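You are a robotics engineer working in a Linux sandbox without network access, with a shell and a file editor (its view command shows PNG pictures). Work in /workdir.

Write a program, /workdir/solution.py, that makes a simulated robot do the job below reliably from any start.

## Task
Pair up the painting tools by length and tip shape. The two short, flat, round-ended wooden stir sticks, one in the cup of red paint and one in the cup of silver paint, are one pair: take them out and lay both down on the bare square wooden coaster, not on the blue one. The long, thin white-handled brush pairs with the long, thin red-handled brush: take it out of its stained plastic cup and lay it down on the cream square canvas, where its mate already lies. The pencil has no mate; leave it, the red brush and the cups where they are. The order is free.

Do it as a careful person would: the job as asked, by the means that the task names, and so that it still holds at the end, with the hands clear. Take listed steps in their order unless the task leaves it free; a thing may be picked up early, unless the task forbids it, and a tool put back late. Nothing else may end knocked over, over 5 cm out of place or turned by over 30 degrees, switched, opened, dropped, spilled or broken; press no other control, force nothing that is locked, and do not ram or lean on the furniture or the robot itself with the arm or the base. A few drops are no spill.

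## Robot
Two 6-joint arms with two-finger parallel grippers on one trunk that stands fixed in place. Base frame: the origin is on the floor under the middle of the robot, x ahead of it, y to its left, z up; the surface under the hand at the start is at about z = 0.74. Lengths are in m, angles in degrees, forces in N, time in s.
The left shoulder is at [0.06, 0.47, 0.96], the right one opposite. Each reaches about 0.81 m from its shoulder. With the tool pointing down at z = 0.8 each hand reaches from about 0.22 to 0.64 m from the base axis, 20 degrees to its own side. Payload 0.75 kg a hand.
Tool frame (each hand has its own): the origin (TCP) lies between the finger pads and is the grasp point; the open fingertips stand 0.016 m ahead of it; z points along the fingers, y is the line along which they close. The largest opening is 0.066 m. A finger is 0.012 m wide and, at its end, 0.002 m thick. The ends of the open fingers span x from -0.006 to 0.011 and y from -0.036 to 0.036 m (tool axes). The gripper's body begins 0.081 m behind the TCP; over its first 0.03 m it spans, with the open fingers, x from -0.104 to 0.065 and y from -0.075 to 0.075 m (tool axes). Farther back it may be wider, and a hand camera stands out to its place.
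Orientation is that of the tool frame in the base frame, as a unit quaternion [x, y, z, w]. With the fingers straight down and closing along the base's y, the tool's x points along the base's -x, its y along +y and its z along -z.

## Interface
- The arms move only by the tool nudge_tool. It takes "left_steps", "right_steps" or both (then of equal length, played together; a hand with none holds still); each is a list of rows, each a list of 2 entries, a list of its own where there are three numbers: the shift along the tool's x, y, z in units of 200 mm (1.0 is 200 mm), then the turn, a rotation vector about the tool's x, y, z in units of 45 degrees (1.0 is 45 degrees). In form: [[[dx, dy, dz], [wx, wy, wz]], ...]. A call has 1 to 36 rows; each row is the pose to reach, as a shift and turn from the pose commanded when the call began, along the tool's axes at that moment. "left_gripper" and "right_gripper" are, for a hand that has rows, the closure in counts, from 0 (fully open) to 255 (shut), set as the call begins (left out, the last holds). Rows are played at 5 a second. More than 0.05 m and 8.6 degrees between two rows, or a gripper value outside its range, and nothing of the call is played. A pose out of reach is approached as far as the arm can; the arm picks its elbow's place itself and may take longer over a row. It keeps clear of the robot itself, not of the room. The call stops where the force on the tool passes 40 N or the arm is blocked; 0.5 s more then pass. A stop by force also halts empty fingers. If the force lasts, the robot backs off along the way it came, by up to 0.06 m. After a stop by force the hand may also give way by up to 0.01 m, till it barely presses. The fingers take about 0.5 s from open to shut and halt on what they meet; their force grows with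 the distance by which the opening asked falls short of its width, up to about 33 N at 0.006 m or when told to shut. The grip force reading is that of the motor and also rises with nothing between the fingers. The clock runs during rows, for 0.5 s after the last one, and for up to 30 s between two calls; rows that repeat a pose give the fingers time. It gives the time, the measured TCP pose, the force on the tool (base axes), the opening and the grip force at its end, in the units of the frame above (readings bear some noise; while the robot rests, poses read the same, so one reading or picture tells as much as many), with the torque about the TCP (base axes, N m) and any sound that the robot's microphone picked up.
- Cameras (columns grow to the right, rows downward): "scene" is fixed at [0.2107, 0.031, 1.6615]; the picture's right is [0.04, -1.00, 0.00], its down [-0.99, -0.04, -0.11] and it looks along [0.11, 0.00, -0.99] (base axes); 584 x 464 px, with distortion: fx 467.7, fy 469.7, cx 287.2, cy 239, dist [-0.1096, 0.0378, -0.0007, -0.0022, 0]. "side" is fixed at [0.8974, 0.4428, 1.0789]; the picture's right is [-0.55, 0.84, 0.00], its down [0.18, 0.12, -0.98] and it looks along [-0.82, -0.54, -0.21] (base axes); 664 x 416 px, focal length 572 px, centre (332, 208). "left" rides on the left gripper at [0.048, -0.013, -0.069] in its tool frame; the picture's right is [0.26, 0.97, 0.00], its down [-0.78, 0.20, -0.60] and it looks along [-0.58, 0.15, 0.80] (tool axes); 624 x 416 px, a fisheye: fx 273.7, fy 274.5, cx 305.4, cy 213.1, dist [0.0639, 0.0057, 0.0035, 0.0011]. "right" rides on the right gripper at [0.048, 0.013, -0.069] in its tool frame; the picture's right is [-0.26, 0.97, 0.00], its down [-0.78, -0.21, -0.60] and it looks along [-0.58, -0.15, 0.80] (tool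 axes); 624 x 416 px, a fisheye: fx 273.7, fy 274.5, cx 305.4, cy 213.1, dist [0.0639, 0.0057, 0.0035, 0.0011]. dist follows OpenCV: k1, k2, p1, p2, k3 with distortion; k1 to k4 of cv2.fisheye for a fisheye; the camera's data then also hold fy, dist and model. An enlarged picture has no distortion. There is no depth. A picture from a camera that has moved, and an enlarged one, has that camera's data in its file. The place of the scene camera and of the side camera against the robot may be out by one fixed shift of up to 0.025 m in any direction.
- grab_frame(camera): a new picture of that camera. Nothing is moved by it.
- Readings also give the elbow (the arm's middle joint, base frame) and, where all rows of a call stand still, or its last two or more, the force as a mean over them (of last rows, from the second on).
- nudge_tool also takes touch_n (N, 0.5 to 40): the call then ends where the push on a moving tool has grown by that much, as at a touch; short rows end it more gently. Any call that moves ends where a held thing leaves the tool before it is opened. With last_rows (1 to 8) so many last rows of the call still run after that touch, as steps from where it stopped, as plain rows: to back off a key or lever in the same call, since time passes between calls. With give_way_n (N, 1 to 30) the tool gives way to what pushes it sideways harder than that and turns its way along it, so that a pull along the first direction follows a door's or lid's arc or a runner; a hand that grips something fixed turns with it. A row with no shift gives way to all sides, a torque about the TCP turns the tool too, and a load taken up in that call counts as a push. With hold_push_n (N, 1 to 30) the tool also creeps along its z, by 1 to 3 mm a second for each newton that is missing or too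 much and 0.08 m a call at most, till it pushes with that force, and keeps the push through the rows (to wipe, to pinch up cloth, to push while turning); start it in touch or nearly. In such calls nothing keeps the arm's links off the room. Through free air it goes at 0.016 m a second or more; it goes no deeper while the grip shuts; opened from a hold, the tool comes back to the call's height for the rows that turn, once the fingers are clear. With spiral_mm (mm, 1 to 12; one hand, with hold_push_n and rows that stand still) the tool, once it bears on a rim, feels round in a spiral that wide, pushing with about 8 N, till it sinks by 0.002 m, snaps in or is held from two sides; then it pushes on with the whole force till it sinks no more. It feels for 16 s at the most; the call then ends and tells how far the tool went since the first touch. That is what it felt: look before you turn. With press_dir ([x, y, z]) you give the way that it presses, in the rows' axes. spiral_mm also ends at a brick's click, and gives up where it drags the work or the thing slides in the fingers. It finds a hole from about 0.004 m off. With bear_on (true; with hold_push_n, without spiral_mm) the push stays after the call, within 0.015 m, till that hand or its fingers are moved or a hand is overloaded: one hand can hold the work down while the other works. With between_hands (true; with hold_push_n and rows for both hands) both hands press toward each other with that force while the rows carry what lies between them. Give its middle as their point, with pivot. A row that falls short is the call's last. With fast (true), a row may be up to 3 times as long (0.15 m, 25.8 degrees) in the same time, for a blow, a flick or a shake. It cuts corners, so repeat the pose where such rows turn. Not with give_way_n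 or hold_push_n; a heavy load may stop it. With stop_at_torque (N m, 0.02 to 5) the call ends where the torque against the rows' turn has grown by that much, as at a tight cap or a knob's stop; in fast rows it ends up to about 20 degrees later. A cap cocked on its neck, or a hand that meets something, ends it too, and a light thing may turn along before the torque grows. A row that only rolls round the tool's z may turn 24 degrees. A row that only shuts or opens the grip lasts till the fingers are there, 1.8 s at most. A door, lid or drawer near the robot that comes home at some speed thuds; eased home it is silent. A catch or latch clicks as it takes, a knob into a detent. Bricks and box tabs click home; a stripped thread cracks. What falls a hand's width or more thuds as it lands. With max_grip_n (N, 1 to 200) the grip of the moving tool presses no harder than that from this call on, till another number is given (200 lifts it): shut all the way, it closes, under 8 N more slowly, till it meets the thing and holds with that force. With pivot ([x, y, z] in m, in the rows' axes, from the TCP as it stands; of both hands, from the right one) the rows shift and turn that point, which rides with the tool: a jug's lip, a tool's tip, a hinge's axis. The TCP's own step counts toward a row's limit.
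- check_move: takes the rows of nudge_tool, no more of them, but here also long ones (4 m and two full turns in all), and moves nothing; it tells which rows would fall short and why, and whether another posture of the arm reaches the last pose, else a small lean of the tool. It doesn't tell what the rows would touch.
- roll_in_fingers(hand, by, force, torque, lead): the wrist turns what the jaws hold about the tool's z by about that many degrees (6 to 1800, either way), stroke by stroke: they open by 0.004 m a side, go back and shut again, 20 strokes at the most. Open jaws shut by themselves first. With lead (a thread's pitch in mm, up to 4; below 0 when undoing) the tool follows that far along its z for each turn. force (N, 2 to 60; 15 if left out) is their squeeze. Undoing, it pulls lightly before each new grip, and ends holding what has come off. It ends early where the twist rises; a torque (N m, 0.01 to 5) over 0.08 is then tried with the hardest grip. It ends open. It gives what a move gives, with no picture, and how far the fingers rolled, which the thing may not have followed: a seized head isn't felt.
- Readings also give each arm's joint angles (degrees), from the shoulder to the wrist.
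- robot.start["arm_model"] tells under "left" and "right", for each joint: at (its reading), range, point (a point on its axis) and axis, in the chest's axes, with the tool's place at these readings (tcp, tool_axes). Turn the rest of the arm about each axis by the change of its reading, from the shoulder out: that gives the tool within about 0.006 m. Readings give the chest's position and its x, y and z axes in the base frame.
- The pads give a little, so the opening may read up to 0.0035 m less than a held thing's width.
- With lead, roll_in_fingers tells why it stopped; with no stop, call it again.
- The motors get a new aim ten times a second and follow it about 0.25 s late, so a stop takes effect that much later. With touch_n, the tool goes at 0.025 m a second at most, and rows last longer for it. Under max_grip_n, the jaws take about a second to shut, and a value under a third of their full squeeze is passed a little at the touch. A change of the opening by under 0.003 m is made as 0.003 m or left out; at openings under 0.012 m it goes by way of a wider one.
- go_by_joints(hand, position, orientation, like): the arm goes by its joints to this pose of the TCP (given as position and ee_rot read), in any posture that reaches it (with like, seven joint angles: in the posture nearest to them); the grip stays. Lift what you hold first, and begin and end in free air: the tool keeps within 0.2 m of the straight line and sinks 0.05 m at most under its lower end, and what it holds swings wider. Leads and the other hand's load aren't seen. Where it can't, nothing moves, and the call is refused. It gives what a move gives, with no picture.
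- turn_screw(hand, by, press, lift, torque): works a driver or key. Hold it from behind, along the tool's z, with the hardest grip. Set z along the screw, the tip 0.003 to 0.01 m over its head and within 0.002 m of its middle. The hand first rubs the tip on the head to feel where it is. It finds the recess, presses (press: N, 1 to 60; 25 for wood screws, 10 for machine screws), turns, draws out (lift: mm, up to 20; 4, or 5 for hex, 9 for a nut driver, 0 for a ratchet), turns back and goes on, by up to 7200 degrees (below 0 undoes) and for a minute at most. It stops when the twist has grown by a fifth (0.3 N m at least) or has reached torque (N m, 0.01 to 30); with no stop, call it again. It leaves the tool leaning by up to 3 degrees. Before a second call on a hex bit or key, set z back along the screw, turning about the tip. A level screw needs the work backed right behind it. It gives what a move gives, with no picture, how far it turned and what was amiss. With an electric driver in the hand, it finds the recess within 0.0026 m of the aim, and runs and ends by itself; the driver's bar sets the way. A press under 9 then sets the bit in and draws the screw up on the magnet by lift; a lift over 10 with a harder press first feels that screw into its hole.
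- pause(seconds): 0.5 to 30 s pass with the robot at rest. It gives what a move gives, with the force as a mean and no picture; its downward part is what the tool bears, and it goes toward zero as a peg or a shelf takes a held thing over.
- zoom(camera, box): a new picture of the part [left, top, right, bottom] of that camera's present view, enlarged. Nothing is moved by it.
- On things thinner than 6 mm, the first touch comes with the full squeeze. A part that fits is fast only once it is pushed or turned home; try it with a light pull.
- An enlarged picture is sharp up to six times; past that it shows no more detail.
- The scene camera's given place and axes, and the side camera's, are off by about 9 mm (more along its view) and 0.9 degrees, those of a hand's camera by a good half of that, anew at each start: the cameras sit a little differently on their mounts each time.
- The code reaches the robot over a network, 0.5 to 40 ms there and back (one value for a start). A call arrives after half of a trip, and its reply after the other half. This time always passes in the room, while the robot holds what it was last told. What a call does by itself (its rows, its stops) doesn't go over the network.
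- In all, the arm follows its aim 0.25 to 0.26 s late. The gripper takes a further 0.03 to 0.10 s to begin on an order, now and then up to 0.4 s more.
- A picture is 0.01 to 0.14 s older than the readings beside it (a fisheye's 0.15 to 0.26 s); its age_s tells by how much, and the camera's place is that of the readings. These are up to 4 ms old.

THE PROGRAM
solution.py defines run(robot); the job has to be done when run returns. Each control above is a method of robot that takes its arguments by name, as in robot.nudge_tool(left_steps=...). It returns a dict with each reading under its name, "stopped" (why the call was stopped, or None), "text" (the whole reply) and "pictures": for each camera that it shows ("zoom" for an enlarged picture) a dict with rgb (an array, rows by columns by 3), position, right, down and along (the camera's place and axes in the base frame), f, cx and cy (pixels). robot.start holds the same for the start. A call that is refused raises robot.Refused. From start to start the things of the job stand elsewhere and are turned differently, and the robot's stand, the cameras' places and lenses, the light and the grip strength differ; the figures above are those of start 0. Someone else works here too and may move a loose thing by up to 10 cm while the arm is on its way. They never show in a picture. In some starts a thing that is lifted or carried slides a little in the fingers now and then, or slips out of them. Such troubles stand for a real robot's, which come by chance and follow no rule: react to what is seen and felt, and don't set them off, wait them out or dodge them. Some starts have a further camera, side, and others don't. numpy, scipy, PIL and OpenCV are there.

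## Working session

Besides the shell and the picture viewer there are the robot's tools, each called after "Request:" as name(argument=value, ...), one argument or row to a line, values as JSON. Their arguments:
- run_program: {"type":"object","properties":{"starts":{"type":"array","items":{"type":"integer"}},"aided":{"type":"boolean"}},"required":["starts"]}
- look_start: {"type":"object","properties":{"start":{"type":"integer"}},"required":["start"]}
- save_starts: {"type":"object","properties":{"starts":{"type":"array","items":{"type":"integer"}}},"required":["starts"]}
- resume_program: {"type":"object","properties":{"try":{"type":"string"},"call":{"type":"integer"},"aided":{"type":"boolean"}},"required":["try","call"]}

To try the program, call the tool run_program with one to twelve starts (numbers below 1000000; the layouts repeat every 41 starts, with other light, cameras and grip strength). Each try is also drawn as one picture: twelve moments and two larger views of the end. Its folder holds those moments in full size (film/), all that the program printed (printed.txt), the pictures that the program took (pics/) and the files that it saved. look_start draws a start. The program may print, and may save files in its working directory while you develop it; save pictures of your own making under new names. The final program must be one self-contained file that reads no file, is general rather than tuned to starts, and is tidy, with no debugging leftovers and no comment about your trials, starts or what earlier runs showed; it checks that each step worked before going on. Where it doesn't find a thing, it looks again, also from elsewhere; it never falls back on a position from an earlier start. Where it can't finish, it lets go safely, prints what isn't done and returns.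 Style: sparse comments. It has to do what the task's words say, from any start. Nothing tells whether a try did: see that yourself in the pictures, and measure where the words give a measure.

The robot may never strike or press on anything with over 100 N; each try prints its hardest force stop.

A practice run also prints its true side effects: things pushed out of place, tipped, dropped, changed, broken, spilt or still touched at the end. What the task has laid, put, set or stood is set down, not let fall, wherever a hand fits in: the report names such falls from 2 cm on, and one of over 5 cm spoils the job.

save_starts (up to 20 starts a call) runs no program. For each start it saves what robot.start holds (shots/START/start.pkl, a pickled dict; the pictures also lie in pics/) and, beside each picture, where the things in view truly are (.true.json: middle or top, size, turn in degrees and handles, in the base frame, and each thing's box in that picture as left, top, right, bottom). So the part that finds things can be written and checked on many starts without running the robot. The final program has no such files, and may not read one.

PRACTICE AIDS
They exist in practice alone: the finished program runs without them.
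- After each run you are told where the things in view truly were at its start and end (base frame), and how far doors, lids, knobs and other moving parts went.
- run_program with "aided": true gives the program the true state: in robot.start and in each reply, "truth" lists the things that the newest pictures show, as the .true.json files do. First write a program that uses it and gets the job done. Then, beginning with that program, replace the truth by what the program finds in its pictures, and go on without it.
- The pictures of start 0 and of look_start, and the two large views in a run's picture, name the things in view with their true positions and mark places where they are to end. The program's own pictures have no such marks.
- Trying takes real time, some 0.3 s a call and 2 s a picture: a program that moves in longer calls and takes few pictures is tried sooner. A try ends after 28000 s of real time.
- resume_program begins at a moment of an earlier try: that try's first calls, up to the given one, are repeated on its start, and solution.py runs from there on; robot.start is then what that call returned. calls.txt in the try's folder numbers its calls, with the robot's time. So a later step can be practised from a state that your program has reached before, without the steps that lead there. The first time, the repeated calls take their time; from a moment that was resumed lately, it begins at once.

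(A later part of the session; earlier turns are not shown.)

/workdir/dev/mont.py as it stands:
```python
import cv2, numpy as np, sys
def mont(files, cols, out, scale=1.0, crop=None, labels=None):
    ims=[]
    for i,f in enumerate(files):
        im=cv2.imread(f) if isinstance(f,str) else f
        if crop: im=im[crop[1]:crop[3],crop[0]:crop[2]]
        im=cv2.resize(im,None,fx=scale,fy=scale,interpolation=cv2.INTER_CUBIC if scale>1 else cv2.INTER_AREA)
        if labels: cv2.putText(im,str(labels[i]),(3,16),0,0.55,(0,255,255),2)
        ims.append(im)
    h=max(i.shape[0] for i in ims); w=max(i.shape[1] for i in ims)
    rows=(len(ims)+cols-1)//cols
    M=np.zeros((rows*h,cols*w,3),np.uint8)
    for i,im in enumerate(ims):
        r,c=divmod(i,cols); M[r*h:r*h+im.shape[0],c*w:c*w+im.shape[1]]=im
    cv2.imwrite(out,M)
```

View /workdir/dev/m1.png

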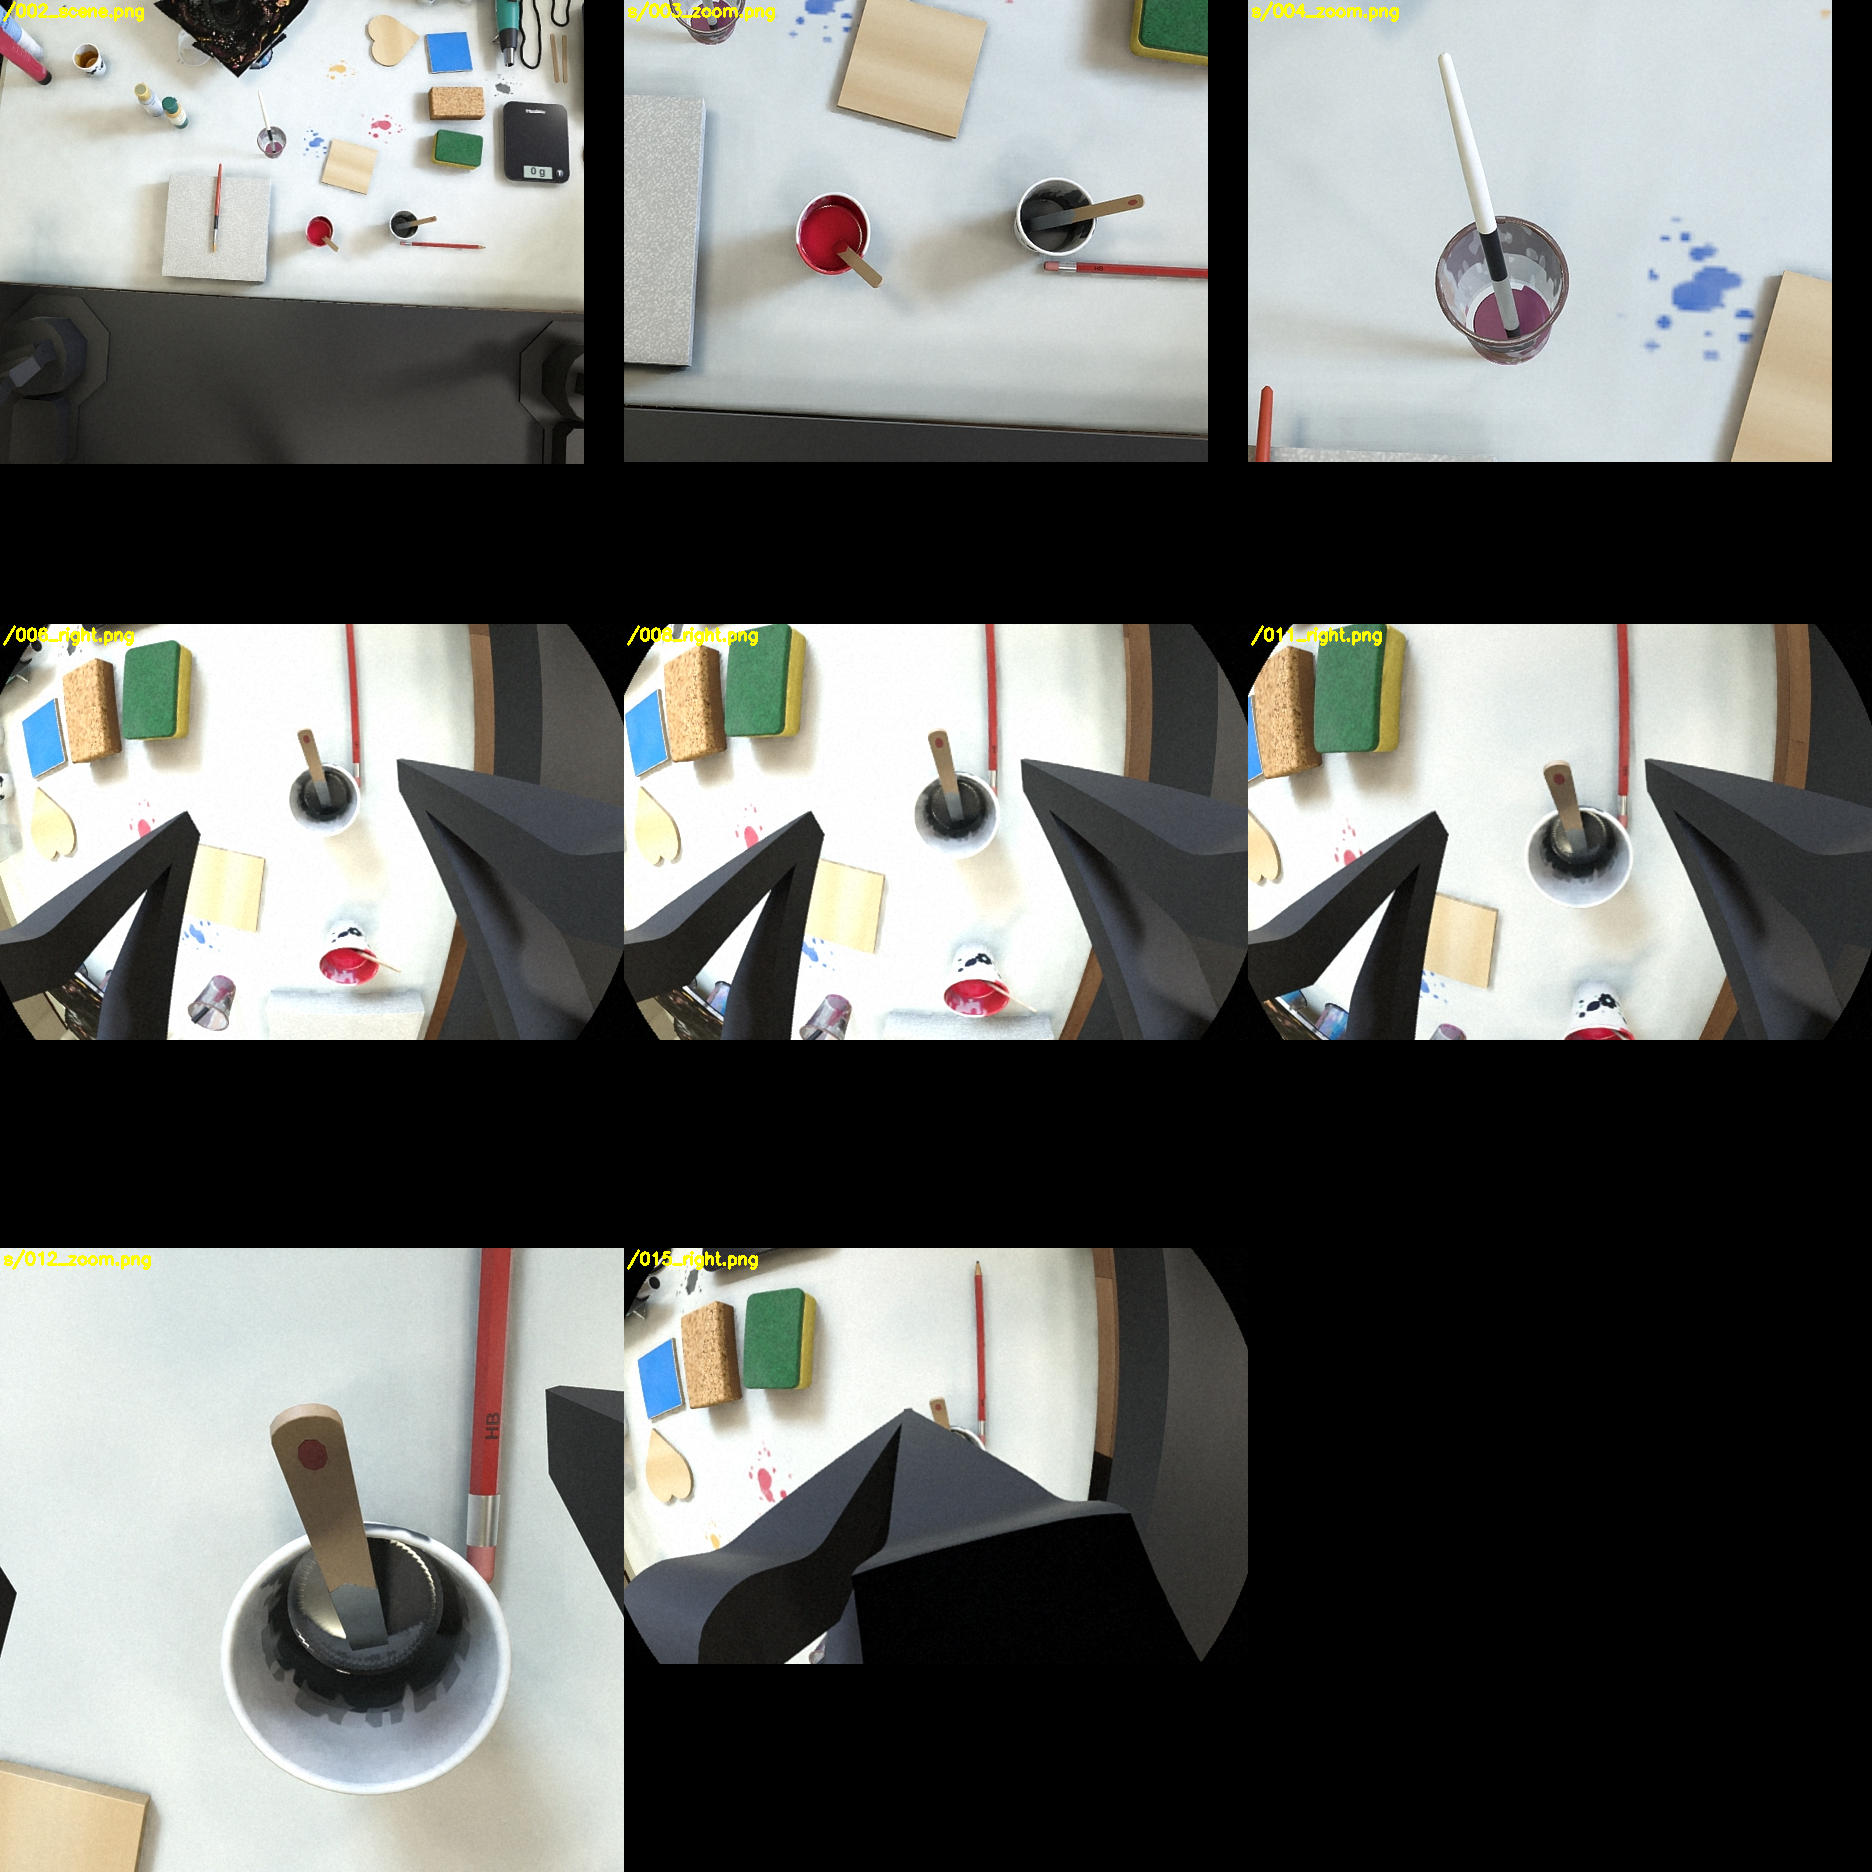

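```bash
cd /workdir; cat > dev/geom.py <<'E'
import cv2
import numpy as np
from scipy import ndimage
from scipy.optimize import least_squares
from scipy.spatial.transform import Rotation

UP = np.array([0.0, 0.0, 1.0])
HANDS = ("left", "right")


def unit(v):
    v = np.asarray(v, float)
    return v / np.maximum(np.linalg.norm(v, axis=-1, keepdims=True), 1e-12)


def heading(degrees):
    a = np.radians(degrees)
    return np.array([np.cos(a), np.sin(a), 0.0])


def bearing(v):
    return float(np.degrees(np.arctan2(v[1], v[0])))


def wrap(degrees, period=360.0):
    return (degrees + period / 2) % period - period / 2


def turn(vector):
    return Rotation.from_rotvec(vector).as_matrix()


def turn_vector(matrix):
    return Rotation.from_matrix(matrix).as_rotvec()


def tool_axes(azimuth, tilt):
    """Fingers down, the hand facing azimuth, then swung forward by tilt."""
    f, t = heading(azimuth), np.radians(tilt)
    z = f * np.sin(t) - UP * np.cos(t)
    x = -f * np.cos(t) - UP * np.sin(t)
    return np.column_stack([x, np.cross(z, x), z])


class View:
    """A picture with its camera model."""

    def __init__(self, picture):
        self.rgb = np.asarray(picture["rgb"], np.float32)
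        self.h, self.w = self.rgb.shape[:2]
        self.origin = np.array(picture["position"], float)
        u, _, vt = np.linalg.svd(np.column_stack([picture[k] for k in ("right", "down", "along")]))
        self.axes = u @ vt
        self.f = np.array([picture["f"], picture.get("fy", picture["f"])], float)
        self.c = np.array([picture["cx"], picture["cy"]], float)
        self.fisheye = picture.get("model") == "fisheye"
        self.dist = None if picture.get("dist") is None else np.array(picture["dist"], float)

    def project(self, points):
        q = (np.asarray(points, float) - self.origin) @ self.axes
        k = self.dist
        if self.fisheye:
            r = np.maximum(np.hypot(q[..., 0], q[..., 1]), 1e-9)
            a = np.arctan2(r, q[..., 2])
            s = np.minimum(a * a, 3.0)
            xy = q[..., :2] * (a * (1 + s * (k[0] + s * (k[1] + s * (k[2] + s * k[3])))) / r)[..., None]
        else:
            xy = q[..., :2] / np.maximum(q[..., 2:], 1e-4)
            if k is not None:
                x, y = xy[..., 0], xy[..., 1]
                s = np.minimum(x * x + y * y, 2.0)
                g = 1 + s * (k[0] + s * (k[1] + s * k[4]))
                xy = np.stack([x * g + 2 * k[2] * x * y + k[3] * (s + 2 * x * x),
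                               y * g + k[2] * (s + 2 * y * y) + 2 * k[3] * x * y], -1)
        return xy * self.f + self.c

    def rays(self, pixels):
        pixels = np.asarray(pixels, float)
        xy = (pixels - self.c) / self.f
        if self.dist is not None:
            flat = np.ascontiguousarray(xy.reshape(-1, 1, 2))
            undo = cv2.fisheye.undistortPoints if self.fisheye else cv2.undistortPoints
            xy = undo(flat, np.eye(3), self.dist).reshape(xy.shape)
        return unit(np.concatenate([xy, np.ones_like(xy[..., :1])], -1)) @ self.axes.T

    def at_height(self, pixels, z):
        d = self.rays(pixels)
        return self.origin + d * ((z - self.origin[2]) / np.minimum(d[..., 2:], -1e-3))

    def inside(self, pixels, margin=1.0):
        x, y = pixels[..., 0], pixels[..., 1]
        return (x >= margin) & (y >= margin) & (x <= self.w - 1 - margin) & (y <= self.h - 1 - margin)


def sample(image, pixels):
    shape = pixels.shape[:-1]
    flat = np.clip(pixels.reshape(-1, 2), -1e4, 1e4).astype(np.float32)
    count = len(flat)
    flat = np.resize(flat, (-(-count // 512), 512, 2))
    out = cv2.remap(image, flat, None, cv2.INTER_LINEAR, borderMode=cv2.BORDER_REPLICATE)
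    return out.reshape((-1,) + image.shape[2:])[:count].reshape(shape + image.shape[2:])


class Reach:
    """Closed-form joint angles of one arm, elbow up."""

    def __init__(self, model, chest):
        points = np.array(model["point"], float) + chest
        self.shoulder = points[1]
        upper, fore = points[3] - points[1], points[5] - points[3]
        self.upper, self.fore = np.linalg.norm(upper), np.linalg.norm(fore)
        self.hand = np.linalg.norm(np.array(model["tcp"]) + chest - points[5])
        self.crank = model["at"][3] - np.degrees(np.arccos(unit(upper) @ unit(fore)))
        self.limits = np.array(model["range"], float)[[1, 3, 4, 5, 6]]

    def solve(self, p, axes):
        """Gives the joint angles from the shoulder's pitch on, the elbow and the wrist."""
        wrist = p - self.hand * axes[:, 2]
        w = wrist - self.shoulder
        cosine = (w @ w - self.upper ** 2 - self.fore ** 2) / (2 * self.upper * self.fore)
        bend = np.arccos(np.clip(cosine, -1, 1))
        a1 = np.arctan2(np.hypot(w[0], w[1]), w[2]) - np.arctan2(
            self.fore * np.sin(bend), self.upper + self.fore * np.cos(bend))
        out = unit([w[0], w[1], 0.0])
        side = np.array([-out[1], out[0], 0.0])
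        along = out * np.sin(a1 + bend) + UP * np.cos(a1 + bend)
        under = out * np.cos(a1 + bend) - UP * np.sin(a1 + bend)
        z = axes[:, 2]
        twist = np.arctan2(z @ side, z @ under)
        hinge = side * np.cos(twist) - under * np.sin(twist)
        angles = np.degrees([a1, bend, twist, np.arccos(np.clip(z @ along, -1, 1)),
                             np.arctan2(hinge @ axes[:, 0], hinge @ axes[:, 1])])
        angles += [-self.crank, self.crank, 0, 0, 0]
        return angles, self.shoulder + self.upper * (out * np.sin(a1) + UP * np.cos(a1)), wrist

    def margin(self, p, axes):
        """Degrees left to the nearest joint limit or stretched posture."""
        q = self.solve(p, axes)[0]
        room = np.minimum(q - self.limits[:, 0], self.limits[:, 1] - q)
        return min(room[0] * 2, room[1], room[2], room[3], room[4], q[1] - self.crank - 12, q[3] - 12)

    def split(self, p, axes):
        """Orientation as a swing from straight down and a heading counted from the arm's plane."""
        z = axes[:, 2]
        swing = np.cross(-UP, z)
        swing = unit(swing) * np.arctan2(np.linalg.norm(swing), -z[2])
        facing = bearing(-(turn(-swing) @ axes)[:, 0])
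        plane = bearing(p - self.hand * z - self.shoulder)
        return swing, plane + wrap(facing - plane)

    def path(self, p0, axes0, p1, axes1, step=0.03, angle=7.0):
        s0, h0 = self.split(p0, axes0)
        s1, h1 = self.split(p1, axes1)
        if np.linalg.norm(turn_vector(axes0.T @ axes1)) < 0.3:
            h1 = h0 + wrap(h1 - h0)
        swept = abs(h1 - h0) + np.degrees(np.linalg.norm(s1 - s0))
        n = int(max(1, np.ceil(np.linalg.norm(p1 - p0) / step), np.ceil(swept / angle)))
        return [(p0 + (p1 - p0) * t, turn(s0 + (s1 - s0) * t) @ tool_axes(h0 + (h1 - h0) * t, 0))
                for t in np.arange(1, n + 1) / n]
E
cat > dev/exp2.py <<'E'

import pickle
np.set_printoptions(precision=4,suppress=True,linewidth=200)
class Arm0:
    def __init__(s,robot,h):
        s.robot=robot; s.h=h; r=robot.start
        s.k=Reach(r['arm_model'][h],np.array(r['chest position']))
        s.read(r); s.cp,s.cR=s.p.copy(),s.R.copy()
    def read(s,r):
        s.r=r; s.p=np.array(r[s.h+'_position']); s.R=Rotation.from_quat(r[s.h+'_ee_rot']).as_matrix()
    def go(s,p,R,step=0.04,**kw):
        P=s.k.path(s.cp,s.cR,np.array(p,float),R,step); P.append(P[-1])
        while P:
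            c,P=P[:36],P[36:]
            rows=[[(s.cR.T@(a-s.cp)/0.2).tolist(),(np.degrees(turn_vector(s.cR.T@b))/45).tolist()] for a,b in c]
            r=s.robot.nudge_tool(**{s.h+'_steps':rows},**kw); s.read(r)
            s.cp,s.cR=c[-1]
            if r['stopped']:
                print('STOP',r['stopped']); s.cp,s.cR=s.p.copy(),s.R.copy(); return r
        return r
def run(robot):
    T={t['name']:t for t in robot.start['truth']}
    A={h:Arm0(robot,h) for h in HANDS}
    log=[]
    def rec(tag,h,res):
        pic=list(res['pictures'].values())[0]
        for t in res['truth']: T[t['name']]=t
        log.append(dict(tag=tag,hand=h,pic=pic,read={k:v for k,v in A[h].r.items() if k not in('pictures','truth')} if h else None,truth=dict(T)))
    def park(h):
        a=A[h]; a.go([a.cp[0],a.cp[1],max(a.cp[2],1.0)],a.cR); a.go([0.25,0.55 if h=='left' else -0.5,1.05],tool_axes(0,0))
    for h in HANDS: park(h)
    res=robot.grab_frame(camera='scene'); rec('scene',None,res); S=View(res['pictures']['scene'])
    for n,sz in (('red paint cup',45),('silver paint cup',45),('stained cup',60),('square coaster',50),('stretched canvas',90)):
        c=S.project(np.array(T[n]['centre'])+[0,0,0.02]); box=[int(max(0,c[0]-sz)),int(max(0,c[1]-sz)),int(min(S.w,c[0]+sz)),int(min(S.h,c[1]+sz))]
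        rec('z_'+n,None,robot.zoom(camera='scene',box=box))
    def look(tag,h,zoom=True):
        rec(tag,h,robot.grab_frame(camera=h))
        if zoom: rec(tag+'_z',h,robot.zoom(camera=h,box=[165,70,445,280]))
    for n,h,off in (('silver stir stick','right',0.04),('red stir stick','right',0.04),('red stir stick','left',0.04),('art brush','left',0.04)):
        t=T[n]; a=A[h]; az=t['yaw']-90; u=heading(az)*np.sin(np.radians(t['tilt']))+UP*np.cos(np.radians(t['tilt']))
        g=np.array(t['centre'])+u*off
        for tg in (20,15,10,5,0,-5,-10):
            R=tool_axes(az+180,-tg)
            if min(a.k.margin(g-R[:,2]*b,R) for b in (0,0.1))>3: break
        else:
            print('unreachable',n,h); continue
        if h=='left' and n.startswith('red'): park('right')
        a.go([a.cp[0],a.cp[1],max(a.cp[2],0.97)],a.cR)
        a.go(g-R[:,2]*0.14,R)
        for b in (0.10,0.05,0.025):
            a.go(g-R[:,2]*b,R); look(f'{n}_{b}',h)
        print(n,h,tg,a.p-a.cp,a.r[h+'_joint angles'],a.k.solve(a.p,a.R)[0])
        a.go(g-R[:,2]*0.14,R)
        if n.startswith('red') or n.startswith('art'):
            c=np.array(T['square coaster' if n.startswith('red') else 'stretched canvas']['centre']); az=bearing(c-a.k.shoulder); R=tool_axes(az,30)
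            p=c-heading(az)*0.04
            if a.k.margin(p+UP*0.2,R)>0:
                a.go(p+UP*0.22,R)
                for z in (0.2,0.13):
                    a.go(p+UP*z,R); look(f'place_{n}_{z}',h,False)
                a.go(p+UP*0.22,R)
    park('left')
    pickle.dump(log,open('log.pkl','wb'))
E
cat dev/geom.py dev/exp2.py > solution.py
```

```text
(no output)
```

Request:
run_program(
  starts=[0,1,2,4,10,15],
  aided=true,
)

```text
start 0: the program ran to its end; ended at 76 s after 80 calls; force stops 0; side effects: none; picture: runs/004_start0/film.png
truly, at the start (base frame, m): red stir stick middle [0.296, -0.011, 0.791], turned -45.0 degrees; square coaster middle [0.452, -0.058, 0.743], turned -103.0 degrees; silver stir stick middle [0.333, -0.177, 0.791], turned 11.0 degrees; art brush middle [0.504, 0.108, 0.814], turned 110.0 degrees; stretched canvas middle [0.31, 0.2, 0.758], turned -90.0 degrees; craft brush middle [0.348, 0.2, 0.78], turned -90.0 degrees; silver paint cup middle [0.33, -0.16, 0.768], turned -90.0 degrees; gold paint flip lid middle [0.532, 0.296, 0.836], turned to -0.0 degrees (shut 0.0, open 150.0); gold paint cap middle [0.532, 0.296, 0.824], turned -1.0 degrees; red paint cup middle [0.31, 0.0, 0.768], turned -30.0 degrees; stained cup middle [0.48, 0.1, 0.771], turned -90.0 degrees; gold paint bottle middle [0.532, 0.296, 0.784], turned -1.0 degrees; pearl paint flip lid middle [0.557, 0.352, 0.836], turned to -0.0 degrees (shut 0.0, open 150.0); pearl paint cap middle [0.557, 0.352, 0.824], turned -5.0 degrees; pencil middle [0.3, -0.25, 0.744], turned -90.0 degrees; pearl paint bottle middle [0.557, 0.352, 0.784], turned -5.0 degrees
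truly, at the end (base frame, m): red stir stick middle [0.296, -0.011, 0.791], turned -45.0 degrees; square coaster middle [0.452, -0.058, 0.743], turned -103.0 degrees; silver stir stick middle [0.333, -0.177, 0.791], turned 11.0 degrees; art brush middle [0.504, 0.108, 0.814], turned 110.0 degrees; stretched canvas middle [0.31, 0.2, 0.758], turned -90.0 degrees; kitchen scale tare button middle [0.458, -0.49, 0.759], slid to -0.0 (shut 0.0, open 0.002); kitchen scale middle [0.523, -0.445, 0.749], turned -90.0 degrees; white paint flip lid middle [0.501, -0.75, 0.836], turned to -0.0 degrees (shut 0.0, open 150.0); round blank middle [0.505, -0.605, 0.743], turned -90.0 degrees; pencil middle [0.3, -0.25, 0.744], turned -90.0 degrees; white paint cap middle [0.501, -0.75, 0.824], turned -101.0 degrees; blue paint flip lid middle [0.547, -0.715, 0.836], turned to -0.0 degrees (shut 0.0, open 150.0); pearl paint flip lid middle [0.557, 0.352, 0.836], turned to -0.0 degrees (shut 0.0, open 150.0); blue paint cap middle [0.547, -0.715, 0.824], turned -87.0 degrees; pearl paint cap middle [0.557, 0.352, 0.824], turned -5.0 degrees; gold paint flip lid middle [0.532, 0.296, 0.836], turned to -0.0 degrees (shut 0.0, open 150.0)
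truly, parts that move: gold paint flip lid turns from 0 (shut) to 150 (open) degrees: -0 at the start, -0 to -0 on the way, -0 at the end; pearl paint flip lid turns from 0 (shut) to 150 (open) degrees: -0 at the start, -0 to -0 on the way, -0 at the end; kitchen scale tare button slides from 0 (shut) to 2 (open) mm: -0 at the start, -0 to -0 on the way, -0 at the end; black paint flip lid turns from 0 (shut) to 150 (open) degrees: -0 at the start, -0 to -0 on the way, -0 at the end; white paint flip lid turns from 0 (shut) to 150 (open) degrees: -0 at the start, -0 to -0 on the way, -0 at the end; blue paint flip lid turns from 0 (shut) to 150 (open) degrees: -0 at the start, -0 to -0 on the way, -0 at the end
silver stir stick right 20 [0.0015 0.0048 0.0084] [52.9, 25.3, 0.0, 97.3, -15.6, 70.5, -41.0] [ 25.3084  97.348  -15.6077  70.4721 -41.014 ]
red stir stick right 15 [ 0.0023 -0.0074 -0.0121] [61.3, 47.8, 0.0, 59.7, 3.6, 88.3, 14.5] [47.8711 59.5827  3.6359 88.3985 14.5308]
red stir stick left 20 [ 0.0031 -0.0002  0.0074] [58.2, 40.5, 0.0, 70.4, 21.0, 65.2, 95.1] [ 40.5184  70.4285 -20.9495  65.0592 -95.0835]
art brush left 20 [-0.0011 -0.0035  0.0094] [44.5, 44.3, 0.0, 58.0, -19.0, 69.2, -110.1] [ 44.3964  57.8749  18.9261  69.2625 110.0186]

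start 1: the program ran to its end; ended at 75 s after 80 calls; force stops 0; side effects: none; picture: runs/004_start1/film.png
truly, at the start (base frame, m): red stir stick middle [0.296, 0.089, 0.791], turned -45.0 degrees; square coaster middle [0.572, -0.005, 0.743], turned -65.0 degrees; silver stir stick middle [0.333, -0.077, 0.791], turned 11.0 degrees; art brush middle [0.504, 0.208, 0.814], turned 110.0 degrees; stretched canvas middle [0.31, 0.3, 0.758], turned -90.0 degrees; silver paint cup middle [0.33, -0.06, 0.768], turned -90.0 degrees; red paint cup middle [0.31, 0.1, 0.768], turned -30.0 degrees; pencil middle [0.3, -0.15, 0.744], turned -90.0 degrees; sponge middle [0.495, -0.175, 0.756]; craft brush middle [0.348, 0.3, 0.78], turned -90.0 degrees; stained cup middle [0.48, 0.2, 0.771], turned -90.0 degrees; gold paint flip lid middle [0.532, 0.396, 0.836], turned to -0.0 degrees (shut 0.0, open 150.0); gold paint cap middle [0.532, 0.396, 0.824], turned -1.0 degrees; sanding block middle [0.595, -0.175, 0.755], turned -86.0 degrees; pearl paint flip lid middle [0.557, 0.452, 0.836], turned to -0.0 degrees (shut 0.0, open 150.0); gold paint bottle middle [0.532, 0.396, 0.784], turned -1.0 degrees
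truly, at the end (base frame, m): red stir stick middle [0.296, 0.089, 0.791], turned -45.0 degrees; square coaster middle [0.572, -0.005, 0.743], turned -65.0 degrees; silver stir stick middle [0.333, -0.077, 0.791], turned 11.0 degrees; art brush middle [0.504, 0.208, 0.814], turned 110.0 degrees; stretched canvas middle [0.31, 0.3, 0.758], turned -90.0 degrees; black paint flip lid middle [0.455, -0.685, 0.836], turned to -0.0 degrees (shut 0.0, open 150.0); black paint cap middle [0.455, -0.685, 0.824], turned -115.0 degrees; white paint flip lid middle [0.501, -0.65, 0.836], turned to -0.0 degrees (shut 0.0, open 150.0); white paint cap middle [0.501, -0.65, 0.824], turned -101.0 degrees; kitchen scale tare button middle [0.458, -0.39, 0.759], slid to -0.0 (shut 0.0, open 0.002); craft brush middle [0.348, 0.3, 0.78], turned -90.0 degrees; blue paint flip lid middle [0.547, -0.615, 0.836], turned to -0.0 degrees (shut 0.0, open 150.0); gold paint flip lid middle [0.532, 0.396, 0.836], turned to -0.0 degrees (shut 0.0, open 150.0); black paint bottle middle [0.455, -0.685, 0.784], turned -115.0 degrees; pearl paint flip lid middle [0.557, 0.452, 0.836], turned to -0.0 degrees (shut 0.0, open 150.0); blue paint cap middle [0.547, -0.615, 0.824], turned -87.0 degrees
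truly, parts that move: gold paint flip lid turns from 0 (shut) to 150 (open) degrees: -0 at the start, -0 to -0 on the way, -0 at the end; pearl paint flip lid turns from 0 (shut) to 150 (open) degrees: -0 at the start, -0 to -0 on the way, -0 at the end; black paint flip lid turns from 0 (shut) to 150 (open) degrees: -0 at the start, -0 to -0 on the way, -0 at the end; white paint flip lid turns from 0 (shut) to 150 (open) degrees: -0 at the start, -0 to -0 on the way, -0 at the end; kitchen scale tare button slides from 0 (shut) to 2 (open) mm: -0 at the start, -0 to -0 on the way, -0 at the end; blue paint flip lid turns from 0 (shut) to 150 (open) degrees: -0 at the start, -0 to -0 on the way, -0 at the end
silver stir stick right 20 [-0.002   0.0005 -0.0043] [59.6, 41.1, 0.0, 71.8, -13.1, 83.1, -38.1] [ 41.1644  71.7235 -13.0706  83.1968 -38.113 ]
red stir stick right -5 [0.0015 0.0012 0.0103] [68.8, 50.8, 0.0, 48.1, -2.6, 75.9, 24.1] [50.7712 48.0623 -2.5319 75.9575 24.0814]
red stir stick left 20 [0.0021 0.0005 0.0052] [51.3, 26.2, 0.0, 96.7, 23.8, 56.5, 83.1] [ 26.1304  96.7692 -23.7008  56.3907 -83.1859]
art brush left 20 [-0.0003 -0.0048  0.0033] [36.1, 31.6, 0.0, 82.2, -19.7, 56.0, -114.4] [ 31.6493  82.1302  19.7198  55.9395 114.3276]

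start 2: the program ran to its end; ended at 72 s after 74 calls; force stops 0; side effects: none; picture: runs/004_start2/film.png
truly, at the start (base frame, m): red stir stick middle [0.346, -0.011, 0.791], turned -45.0 degrees; square coaster middle [0.598, -0.023, 0.743], turned 163.0 degrees; silver stir stick middle [0.383, -0.177, 0.791], turned 11.0 degrees; art brush middle [0.554, 0.108, 0.814], turned 110.0 degrees; stretched canvas middle [0.36, 0.2, 0.758], turned -90.0 degrees; silver paint cup middle [0.38, -0.16, 0.768], turned -90.0 degrees; red paint cup middle [0.36, 0.0, 0.768], turned -30.0 degrees; pencil middle [0.35, -0.25, 0.744], turned -90.0 degrees; craft brush middle [0.398, 0.2, 0.78], turned -90.0 degrees; sponge middle [0.545, -0.275, 0.756]; stained cup middle [0.53, 0.1, 0.771], turned -90.0 degrees; gold paint flip lid middle [0.582, 0.296, 0.836], turned to -0.0 degrees (shut 0.0, open 150.0)
truly, at the end (base frame, m): red stir stick middle [0.346, -0.011, 0.791], turned -45.0 degrees; square coaster middle [0.598, -0.023, 0.743], turned 163.0 degrees; silver stir stick middle [0.383, -0.177, 0.791], turned 11.0 degrees; art brush middle [0.554, 0.108, 0.814], turned 110.0 degrees; stretched canvas middle [0.36, 0.2, 0.758], turned -90.0 degrees; kitchen scale tare button middle [0.508, -0.49, 0.759], slid to -0.0 (shut 0.0, open 0.002); pencil middle [0.35, -0.25, 0.744], turned -90.0 degrees; round blank middle [0.555, -0.605, 0.743], turned -90.0 degrees; kitchen scale middle [0.573, -0.445, 0.749], turned -90.0 degrees; blue paint flip lid middle [0.597, -0.715, 0.836], turned to -0.0 degrees (shut 0.0, open 150.0); blue paint cap middle [0.597, -0.715, 0.824], turned -87.0 degrees
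truly, parts that move: gold paint flip lid turns from 0 (shut) to 150 (open) degrees: -0 at the start, -0 to -0 on the way, -0 at the end; kitchen scale tare button slides from 0 (shut) to 2 (open) mm: -0 at the start, -0 to -0 on the way, -0 at the end; black paint flip lid turns from 0 (shut) to 150 (open) degrees: -0 at the start, -0 to -0 on the way, -0 at the end; white paint flip lid turns from 0 (shut) to 150 (open) degrees: -0 at the start, -0 to -0 on the way, -0 at the end; pearl paint flip lid turns from 0 (shut) to 150 (open) degrees: -0 at the start, -0 to -0 on the way, -0 at the end; blue paint flip lid turns from 0 (shut) to 150 (open) degrees: -0 at the start, -0 to -0 on the way, -0 at the end
silver stir stick right 20 [0.0019 0.0042 0.0075] [48.0, 30.8, 0.0, 88.1, -16.6, 73.3, -46.6] [ 30.8177  87.9925 -16.558   73.3256 -46.642 ]
red stir stick right 10 [ 0.0025 -0.0079 -0.0102] [57.4, 49.0, 0.0, 56.0, 1.2, 86.1, 10.4] [49.2003 55.7628  1.2022 86.2743 10.4095]
red stir stick left 20 [ 0.0021 -0.0016  0.0063] [53.8, 47.0, 0.0, 58.4, 20.7, 71.8, 92.8] [ 46.9703  58.5883 -20.7247  71.6831 -92.8652]
art brush left 20 [-0.0004 -0.0039  0.0057] [41.1, 56.9, 0.0, 34.6, -17.4, 78.6, -117.1] [ 57.0062  34.4978  17.3586  78.713  117.1167]

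start 4: the program ran to its end; ended at 71 s after 74 calls; force stops 0; side effects: none; picture: runs/004_start4/film.png
truly, at the start (base frame, m): red stir stick middle [0.296, -0.011, 0.791], turned -45.0 degrees; square coaster middle [0.58, -0.033, 0.743], turned -128.0 degrees; silver stir stick middle [0.333, -0.177, 0.791], turned 11.0 degrees; art brush middle [0.504, 0.108, 0.814], turned 110.0 degrees; stretched canvas middle [0.31, 0.2, 0.758], turned -90.0 degrees; craft brush middle [0.348, 0.2, 0.78], turned -90.0 degrees; silver paint cup middle [0.33, -0.16, 0.768], turned -90.0 degrees; red paint cup middle [0.31, 0.0, 0.768], turned -30.0 degrees; stained cup middle [0.48, 0.1, 0.771], turned -90.0 degrees; gold paint flip lid middle [0.532, 0.296, 0.836], turned to -0.0 degrees (shut 0.0, open 150.0); pencil middle [0.3, -0.25, 0.744], turned -90.0 degrees; gold paint cap middle [0.532, 0.296, 0.824], turned -1.0 degrees; gold paint bottle middle [0.532, 0.296, 0.784], turned -1.0 degrees; sponge middle [0.495, -0.275, 0.756]; pearl paint flip lid middle [0.557, 0.352, 0.836], turned to -0.0 degrees (shut 0.0, open 150.0); pearl paint cap middle [0.557, 0.352, 0.824], turned -5.0 degrees
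truly, at the end (base frame, m): red stir stick middle [0.296, -0.011, 0.791], turned -45.0 degrees; square coaster middle [0.58, -0.033, 0.743], turned -128.0 degrees; silver stir stick middle [0.333, -0.177, 0.791], turned 11.0 degrees; art brush middle [0.504, 0.108, 0.814], turned 110.0 degrees; stretched canvas middle [0.31, 0.2, 0.758], turned -90.0 degrees; kitchen scale tare button middle [0.458, -0.49, 0.759], slid to -0.0 (shut 0.0, open 0.002); black paint flip lid middle [0.455, -0.785, 0.836], turned to -0.0 degrees (shut 0.0, open 150.0); kitchen scale middle [0.523, -0.445, 0.749], turned -90.0 degrees; white paint flip lid middle [0.501, -0.75, 0.836], turned to -0.0 degrees (shut 0.0, open 150.0); round blank middle [0.505, -0.605, 0.743], turned -90.0 degrees; pencil middle [0.3, -0.25, 0.744], turned -90.0 degrees; black paint cap middle [0.455, -0.785, 0.824], turned -115.0 degrees; white paint cap middle [0.501, -0.75, 0.824], turned -101.0 degrees; blue paint flip lid middle [0.547, -0.715, 0.836], turned to -0.0 degrees (shut 0.0, open 150.0); blue paint cap middle [0.547, -0.715, 0.824], turned -87.0 degrees; pearl paint flip lid middle [0.557, 0.352, 0.836], turned to -0.0 degrees (shut 0.0, open 150.0)
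truly, parts that move: gold paint flip lid turns from 0 (shut) to 150 (open) degrees: -0 at the start, -0 to -0 on the way, -0 at the end; pearl paint flip lid turns from 0 (shut) to 150 (open) degrees: -0 at the start, -0 to -0 on the way, -0 at the end; kitchen scale tare button slides from 0 (shut) to 2 (open) mm: -0 at the start, -0 to -0 on the way, -0 at the end; black paint flip lid turns from 0 (shut) to 150 (open) degrees: -0 at the start, -0 to -0 on the way, -0 at the end; white paint flip lid turns from 0 (shut) to 150 (open) degrees: -0 at the start, -0 to -0 on the way, -0 at the end; blue paint flip lid turns from 0 (shut) to 150 (open) degrees: -0 at the start, -0 to -0 on the way, -0 at the end
silver stir stick right 20 [0.0009 0.0039 0.0061] [52.9, 25.5, 0.0, 97.5, -15.6, 70.5, -41.0] [ 25.7123  97.2786 -15.5617  70.6154 -40.9321]
red stir stick right 15 [ 0.0022 -0.008  -0.013 ] [61.3, 48.0, 0.0, 59.5, 3.7, 88.5, 14.5] [48.02   59.5455  3.6144 88.4616 14.4947]
red stir stick left 20 [ 0.0041 -0.0002  0.0068] [57.9, 40.6, 0.0, 70.4, 21.6, 65.1, 94.6] [ 40.6021  70.4731 -21.3834  64.9834 -94.802 ]
art brush left 20 [-0.0014 -0.0027  0.0095] [44.5, 44.0, 0.0, 58.5, -19.0, 68.9, -110.1] [ 44.1408  58.3201  18.9433  69.0687 109.9978]

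start 10: the program ran to its end; ended at 75 s after 80 calls; force stops 0; side effects: none; picture: runs/004_start10/film.png
truly, at the start (base frame, m): red stir stick middle [0.296, 0.039, 0.791], turned -45.0 degrees; square coaster middle [0.496, -0.013, 0.743], turned -127.0 degrees; silver stir stick middle [0.333, -0.127, 0.791], turned 11.0 degrees; art brush middle [0.504, 0.158, 0.814], turned 110.0 degrees; stretched canvas middle [0.31, 0.25, 0.758], turned -90.0 degrees; silver paint cup middle [0.33, -0.11, 0.768], turned -90.0 degrees; red paint cup middle [0.31, 0.05, 0.768], turned -30.0 degrees; pencil middle [0.3, -0.2, 0.744], turned -90.0 degrees; sponge middle [0.495, -0.225, 0.756]; craft brush middle [0.348, 0.25, 0.78], turned -90.0 degrees; stained cup middle [0.48, 0.15, 0.771], turned -90.0 degrees; sanding block middle [0.595, -0.225, 0.755], turned -86.0 degrees; gold paint flip lid middle [0.532, 0.346, 0.836], turned to -0.0 degrees (shut 0.0, open 150.0); gold paint cap middle [0.532, 0.346, 0.824], turned -1.0 degrees; gold paint bottle middle [0.532, 0.346, 0.784], turned -1.0 degrees; pearl paint flip lid middle [0.557, 0.402, 0.836], turned to -0.0 degrees (shut 0.0, open 150.0)
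truly, at the end (base frame, m): red stir stick middle [0.296, 0.039, 0.791], turned -45.0 degrees; square coaster middle [0.496, -0.013, 0.743], turned -127.0 degrees; silver stir stick middle [0.333, -0.127, 0.791], turned 11.0 degrees; art brush middle [0.504, 0.158, 0.814], turned 110.0 degrees; stretched canvas middle [0.31, 0.25, 0.758], turned -90.0 degrees; kitchen scale tare button middle [0.458, -0.44, 0.759], slid to -0.0 (shut 0.0, open 0.002); black paint flip lid middle [0.455, -0.735, 0.836], turned to -0.0 degrees (shut 0.0, open 150.0); black paint cap middle [0.455, -0.735, 0.824], turned -115.0 degrees; white paint flip lid middle [0.501, -0.7, 0.836], turned to -0.0 degrees (shut 0.0, open 150.0); white paint cap middle [0.501, -0.7, 0.824], turned -101.0 degrees; pearl paint flip lid middle [0.557, 0.402, 0.836], turned to -0.0 degrees (shut 0.0, open 150.0); blue paint flip lid middle [0.547, -0.665, 0.836], turned to -0.0 degrees (shut 0.0, open 150.0); round blank middle [0.505, -0.555, 0.743], turned -90.0 degrees; gold paint flip lid middle [0.532, 0.346, 0.836], turned to -0.0 degrees (shut 0.0, open 150.0); pearl paint cap middle [0.557, 0.402, 0.824], turned -5.0 degrees; blue paint cap middle [0.547, -0.665, 0.824], turned -87.0 degrees
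truly, parts that move: gold paint flip lid turns from 0 (shut) to 150 (open) degrees: -0 at the start, -0 to -0 on the way, -0 at the end; pearl paint flip lid turns from 0 (shut) to 150 (open) degrees: -0 at the start, -0 to -0 on the way, -0 at the end; kitchen scale tare button slides from 0 (shut) to 2 (open) mm: -0 at the start, -0 to -0 on the way, -0 at the end; black paint flip lid turns from 0 (shut) to 150 (open) degrees: -0 at the start, -0 to -0 on the way, -0 at the end; white paint flip lid turns from 0 (shut) to 150 (open) degrees: -0 at the start, -0 to -0 on the way, -0 at the end; blue paint flip lid turns from 0 (shut) to 150 (open) degrees: -0 at the start, -0 to -0 on the way, -0 at the end
silver stir stick right 20 [0.0006 0.0034 0.0084] [56.6, 31.9, 0.0, 85.8, -14.3, 76.3, -39.5] [ 31.9514  85.7161 -14.2709  76.4188 -39.4676]
red stir stick right 5 [ 0.0017 -0.002  -0.0088] [65.2, 50.0, 0.0, 53.2, 1.2, 82.6, 20.2] [50.0927 53.1273  1.2465 82.6673 20.2709]
red stir stick left 20 [ 0.0037 -0.0013  0.0065] [55.0, 33.1, 0.0, 84.2, 22.6, 60.5, 89.0] [ 33.1104  84.1886 -22.5744  60.4991 -89.1276]
art brush left 20 [-0.0001 -0.0042  0.0061] [40.6, 37.2, 0.0, 71.7, -19.4, 61.6, -111.9] [ 37.1529  71.7897  19.4418  61.6086 111.7644]

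start 15: the program ran to its end; ended at 70 s after 74 calls; force stops 0; side effects: none; picture: runs/004_start15/film.png
truly, at the start (base frame, m): red stir stick middle [0.346, 0.039, 0.791], turned -45.0 degrees; square coaster middle [0.593, -0.097, 0.743], turned 77.0 degrees; silver stir stick middle [0.383, -0.127, 0.791], turned 11.0 degrees; art brush middle [0.554, 0.158, 0.814], turned 110.0 degrees; stretched canvas middle [0.36, 0.25, 0.758], turned -90.0 degrees; craft brush middle [0.397, 0.25, 0.78], turned -90.0 degrees; red paint cup middle [0.36, 0.05, 0.768], turned -30.0 degrees; silver paint cup middle [0.38, -0.11, 0.768], turned -90.0 degrees; stained cup middle [0.53, 0.15, 0.771], turned -90.0 degrees; pencil middle [0.35, -0.2, 0.744], turned -90.0 degrees; gold paint flip lid middle [0.582, 0.346, 0.836], turned to -0.0 degrees (shut 0.0, open 150.0); gold paint cap middle [0.582, 0.346, 0.824], turned -1.0 degrees; gold paint bottle middle [0.582, 0.346, 0.784], turned -1.0 degrees; pearl paint flip lid middle [0.607, 0.402, 0.836], turned to -0.0 degrees (shut 0.0, open 150.0); pearl paint cap middle [0.607, 0.402, 0.824], turned -5.0 degrees; sponge middle [0.545, -0.225, 0.756]
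truly, at the end (base frame, m): red stir stick middle [0.346, 0.039, 0.791], turned -45.0 degrees; square coaster middle [0.593, -0.097, 0.743], turned 77.0 degrees; silver stir stick middle [0.383, -0.127, 0.791], turned 11.0 degrees; art brush middle [0.554, 0.158, 0.814], turned 110.0 degrees; stretched canvas middle [0.36, 0.25, 0.758], turned -90.0 degrees; kitchen scale tare button middle [0.508, -0.44, 0.759], slid to -0.0 (shut 0.0, open 0.002); black paint flip lid middle [0.505, -0.735, 0.836], turned to -0.0 degrees (shut 0.0, open 150.0); black paint cap middle [0.505, -0.735, 0.824], turned -115.0 degrees; white paint flip lid middle [0.551, -0.7, 0.836], turned to -0.0 degrees (shut 0.0, open 150.0); craft brush middle [0.397, 0.25, 0.78], turned -90.0 degrees; white paint cap middle [0.551, -0.7, 0.824], turned -101.0 degrees; round blank middle [0.555, -0.555, 0.743], turned -90.0 degrees; pencil middle [0.35, -0.2, 0.744], turned -90.0 degrees; blue paint flip lid middle [0.597, -0.665, 0.836], turned to -0.0 degrees (shut 0.0, open 150.0); pearl paint flip lid middle [0.607, 0.402, 0.836], turned to -0.0 degrees (shut 0.0, open 150.0); black paint bottle middle [0.505, -0.735, 0.784], turned -115.0 degrees
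truly, parts that move: gold paint flip lid turns from 0 (shut) to 150 (open) degrees: -0 at the start, -0 to -0 on the way, -0 at the end; pearl paint flip lid turns from 0 (shut) to 150 (open) degrees: -0 at the start, -0 to -0 on the way, -0 at the end; kitchen scale tare button slides from 0 (shut) to 2 (open) mm: -0 at the start, -0 to -0 on the way, -0 at the end; black paint flip lid turns from 0 (shut) to 150 (open) degrees: -0 at the start, -0 to -0 on the way, -0 at the end; white paint flip lid turns from 0 (shut) to 150 (open) degrees: -0 at the start, -0 to -0 on the way, -0 at the end; blue paint flip lid turns from 0 (shut) to 150 (open) degrees: -0 at the start, -0 to -0 on the way, -0 at the end
silver stir stick right 20 [-0.0008  0.0041  0.0075] [51.9, 37.3, 0.0, 76.1, -15.0, 79.6, -44.8] [ 37.397   76.0364 -14.9122  79.6478 -44.7453]
red stir stick right 0 [0.0022 0.0014 0.0077] [61.2, 49.4, 0.0, 50.9, 0.0, 79.1, 16.1] [49.398  51.0137 -0.0186 79.0158 16.1838]
red stir stick left 20 [ 0.0035 -0.0019  0.0074] [50.5, 38.7, 0.0, 73.7, 21.4, 66.6, 87.1] [ 38.6589  73.8482 -21.3904  66.4631 -87.072 ]
art brush left 20 [-0.0002 -0.0037  0.0076] [37.2, 46.0, 0.0, 55.3, -17.8, 67.9, -117.7] [ 45.8845  55.449   17.7205  67.8114 117.6773]
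```

```bash
cd /workdir; cat >> dev/mont.py <<'E'
def show(ims, cols, out='dev/m1.png', scale=1.0, labels=None):
    mont([np.ascontiguousarray(np.clip(i,0,255).astype(np.uint8)[...,::-1]) if i.ndim==3 else cv2.cvtColor(np.clip(i,0,255).astype(np.uint8),cv2.COLOR_GRAY2BGR) for i in ims],cols,out,scale,None,labels)
E
python3 -c "
import sys,pickle; sys.path.insert(0,'dev')
from mont import *
L=pickle.load(open('runs/004_start10/log.pkl','rb'))
print([(i,l['tag'],l['hand']) for i,l in enumerate(L)])
sel=[1,2,3,5,16,17,18,19,20,21,24,25,28,29,32,33,34,35]
sel=[i for i in sel if i<len(L)]
show([L[i]['pic']['rgb'] for i in sel],5,scale=0.6,labels=[L[i]['tag'] for i in sel])
"
```

```text
[(0, 'scene', None), (1, 'z_red paint cup', None), (2, 'z_silver paint cup', None), (3, 'z_stained cup', None), (4, 'z_square coaster', None), (5, 'z_stretched canvas', None), (6, 'silver stir stick_0.1', 'right'), (7, 'silver stir stick_0.1_z', 'right'), (8, 'silver stir stick_0.05', 'right'), (9, 'silver stir stick_0.05_z', 'right'), (10, 'silver stir stick_0.025', 'right'), (11, 'silver stir stick_0.025_z', 'right'), (12, 'red stir stick_0.1', 'right'), (13, 'red stir stick_0.1_z', 'right'), (14, 'red stir stick_0.05', 'right'), (15, 'red stir stick_0.05_z', 'right'), (16, 'red stir stick_0.025', 'right'), (17, 'red stir stick_0.025_z', 'right'), (18, 'place_red stir stick_0.2', 'right'), (19, 'place_red stir stick_0.13', 'right'), (20, 'red stir stick_0.1', 'left'), (21, 'red stir stick_0.1_z', 'left'), (22, 'red stir stick_0.05', 'left'), (23, 'red stir stick_0.05_z', 'left'), (24, 'red stir stick_0.025', 'left'), (25, 'red stir stick_0.025_z', 'left'), (26, 'place_red stir stick_0.2', 'left'), (27, 'place_red stir stick_0.13', 'left'), (28, 'art brush_0.1', 'left'), (29, 'art brush_0.1_z',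 'left'), (30, 'art brush_0.05', 'left'), (31, 'art brush_0.05_z', 'left'), (32, 'art brush_0.025', 'left'), (33, 'art brush_0.025_z', 'left'), (34, 'place_art brush_0.2', 'left'), (35, 'place_art brush_0.13', 'left')]
```

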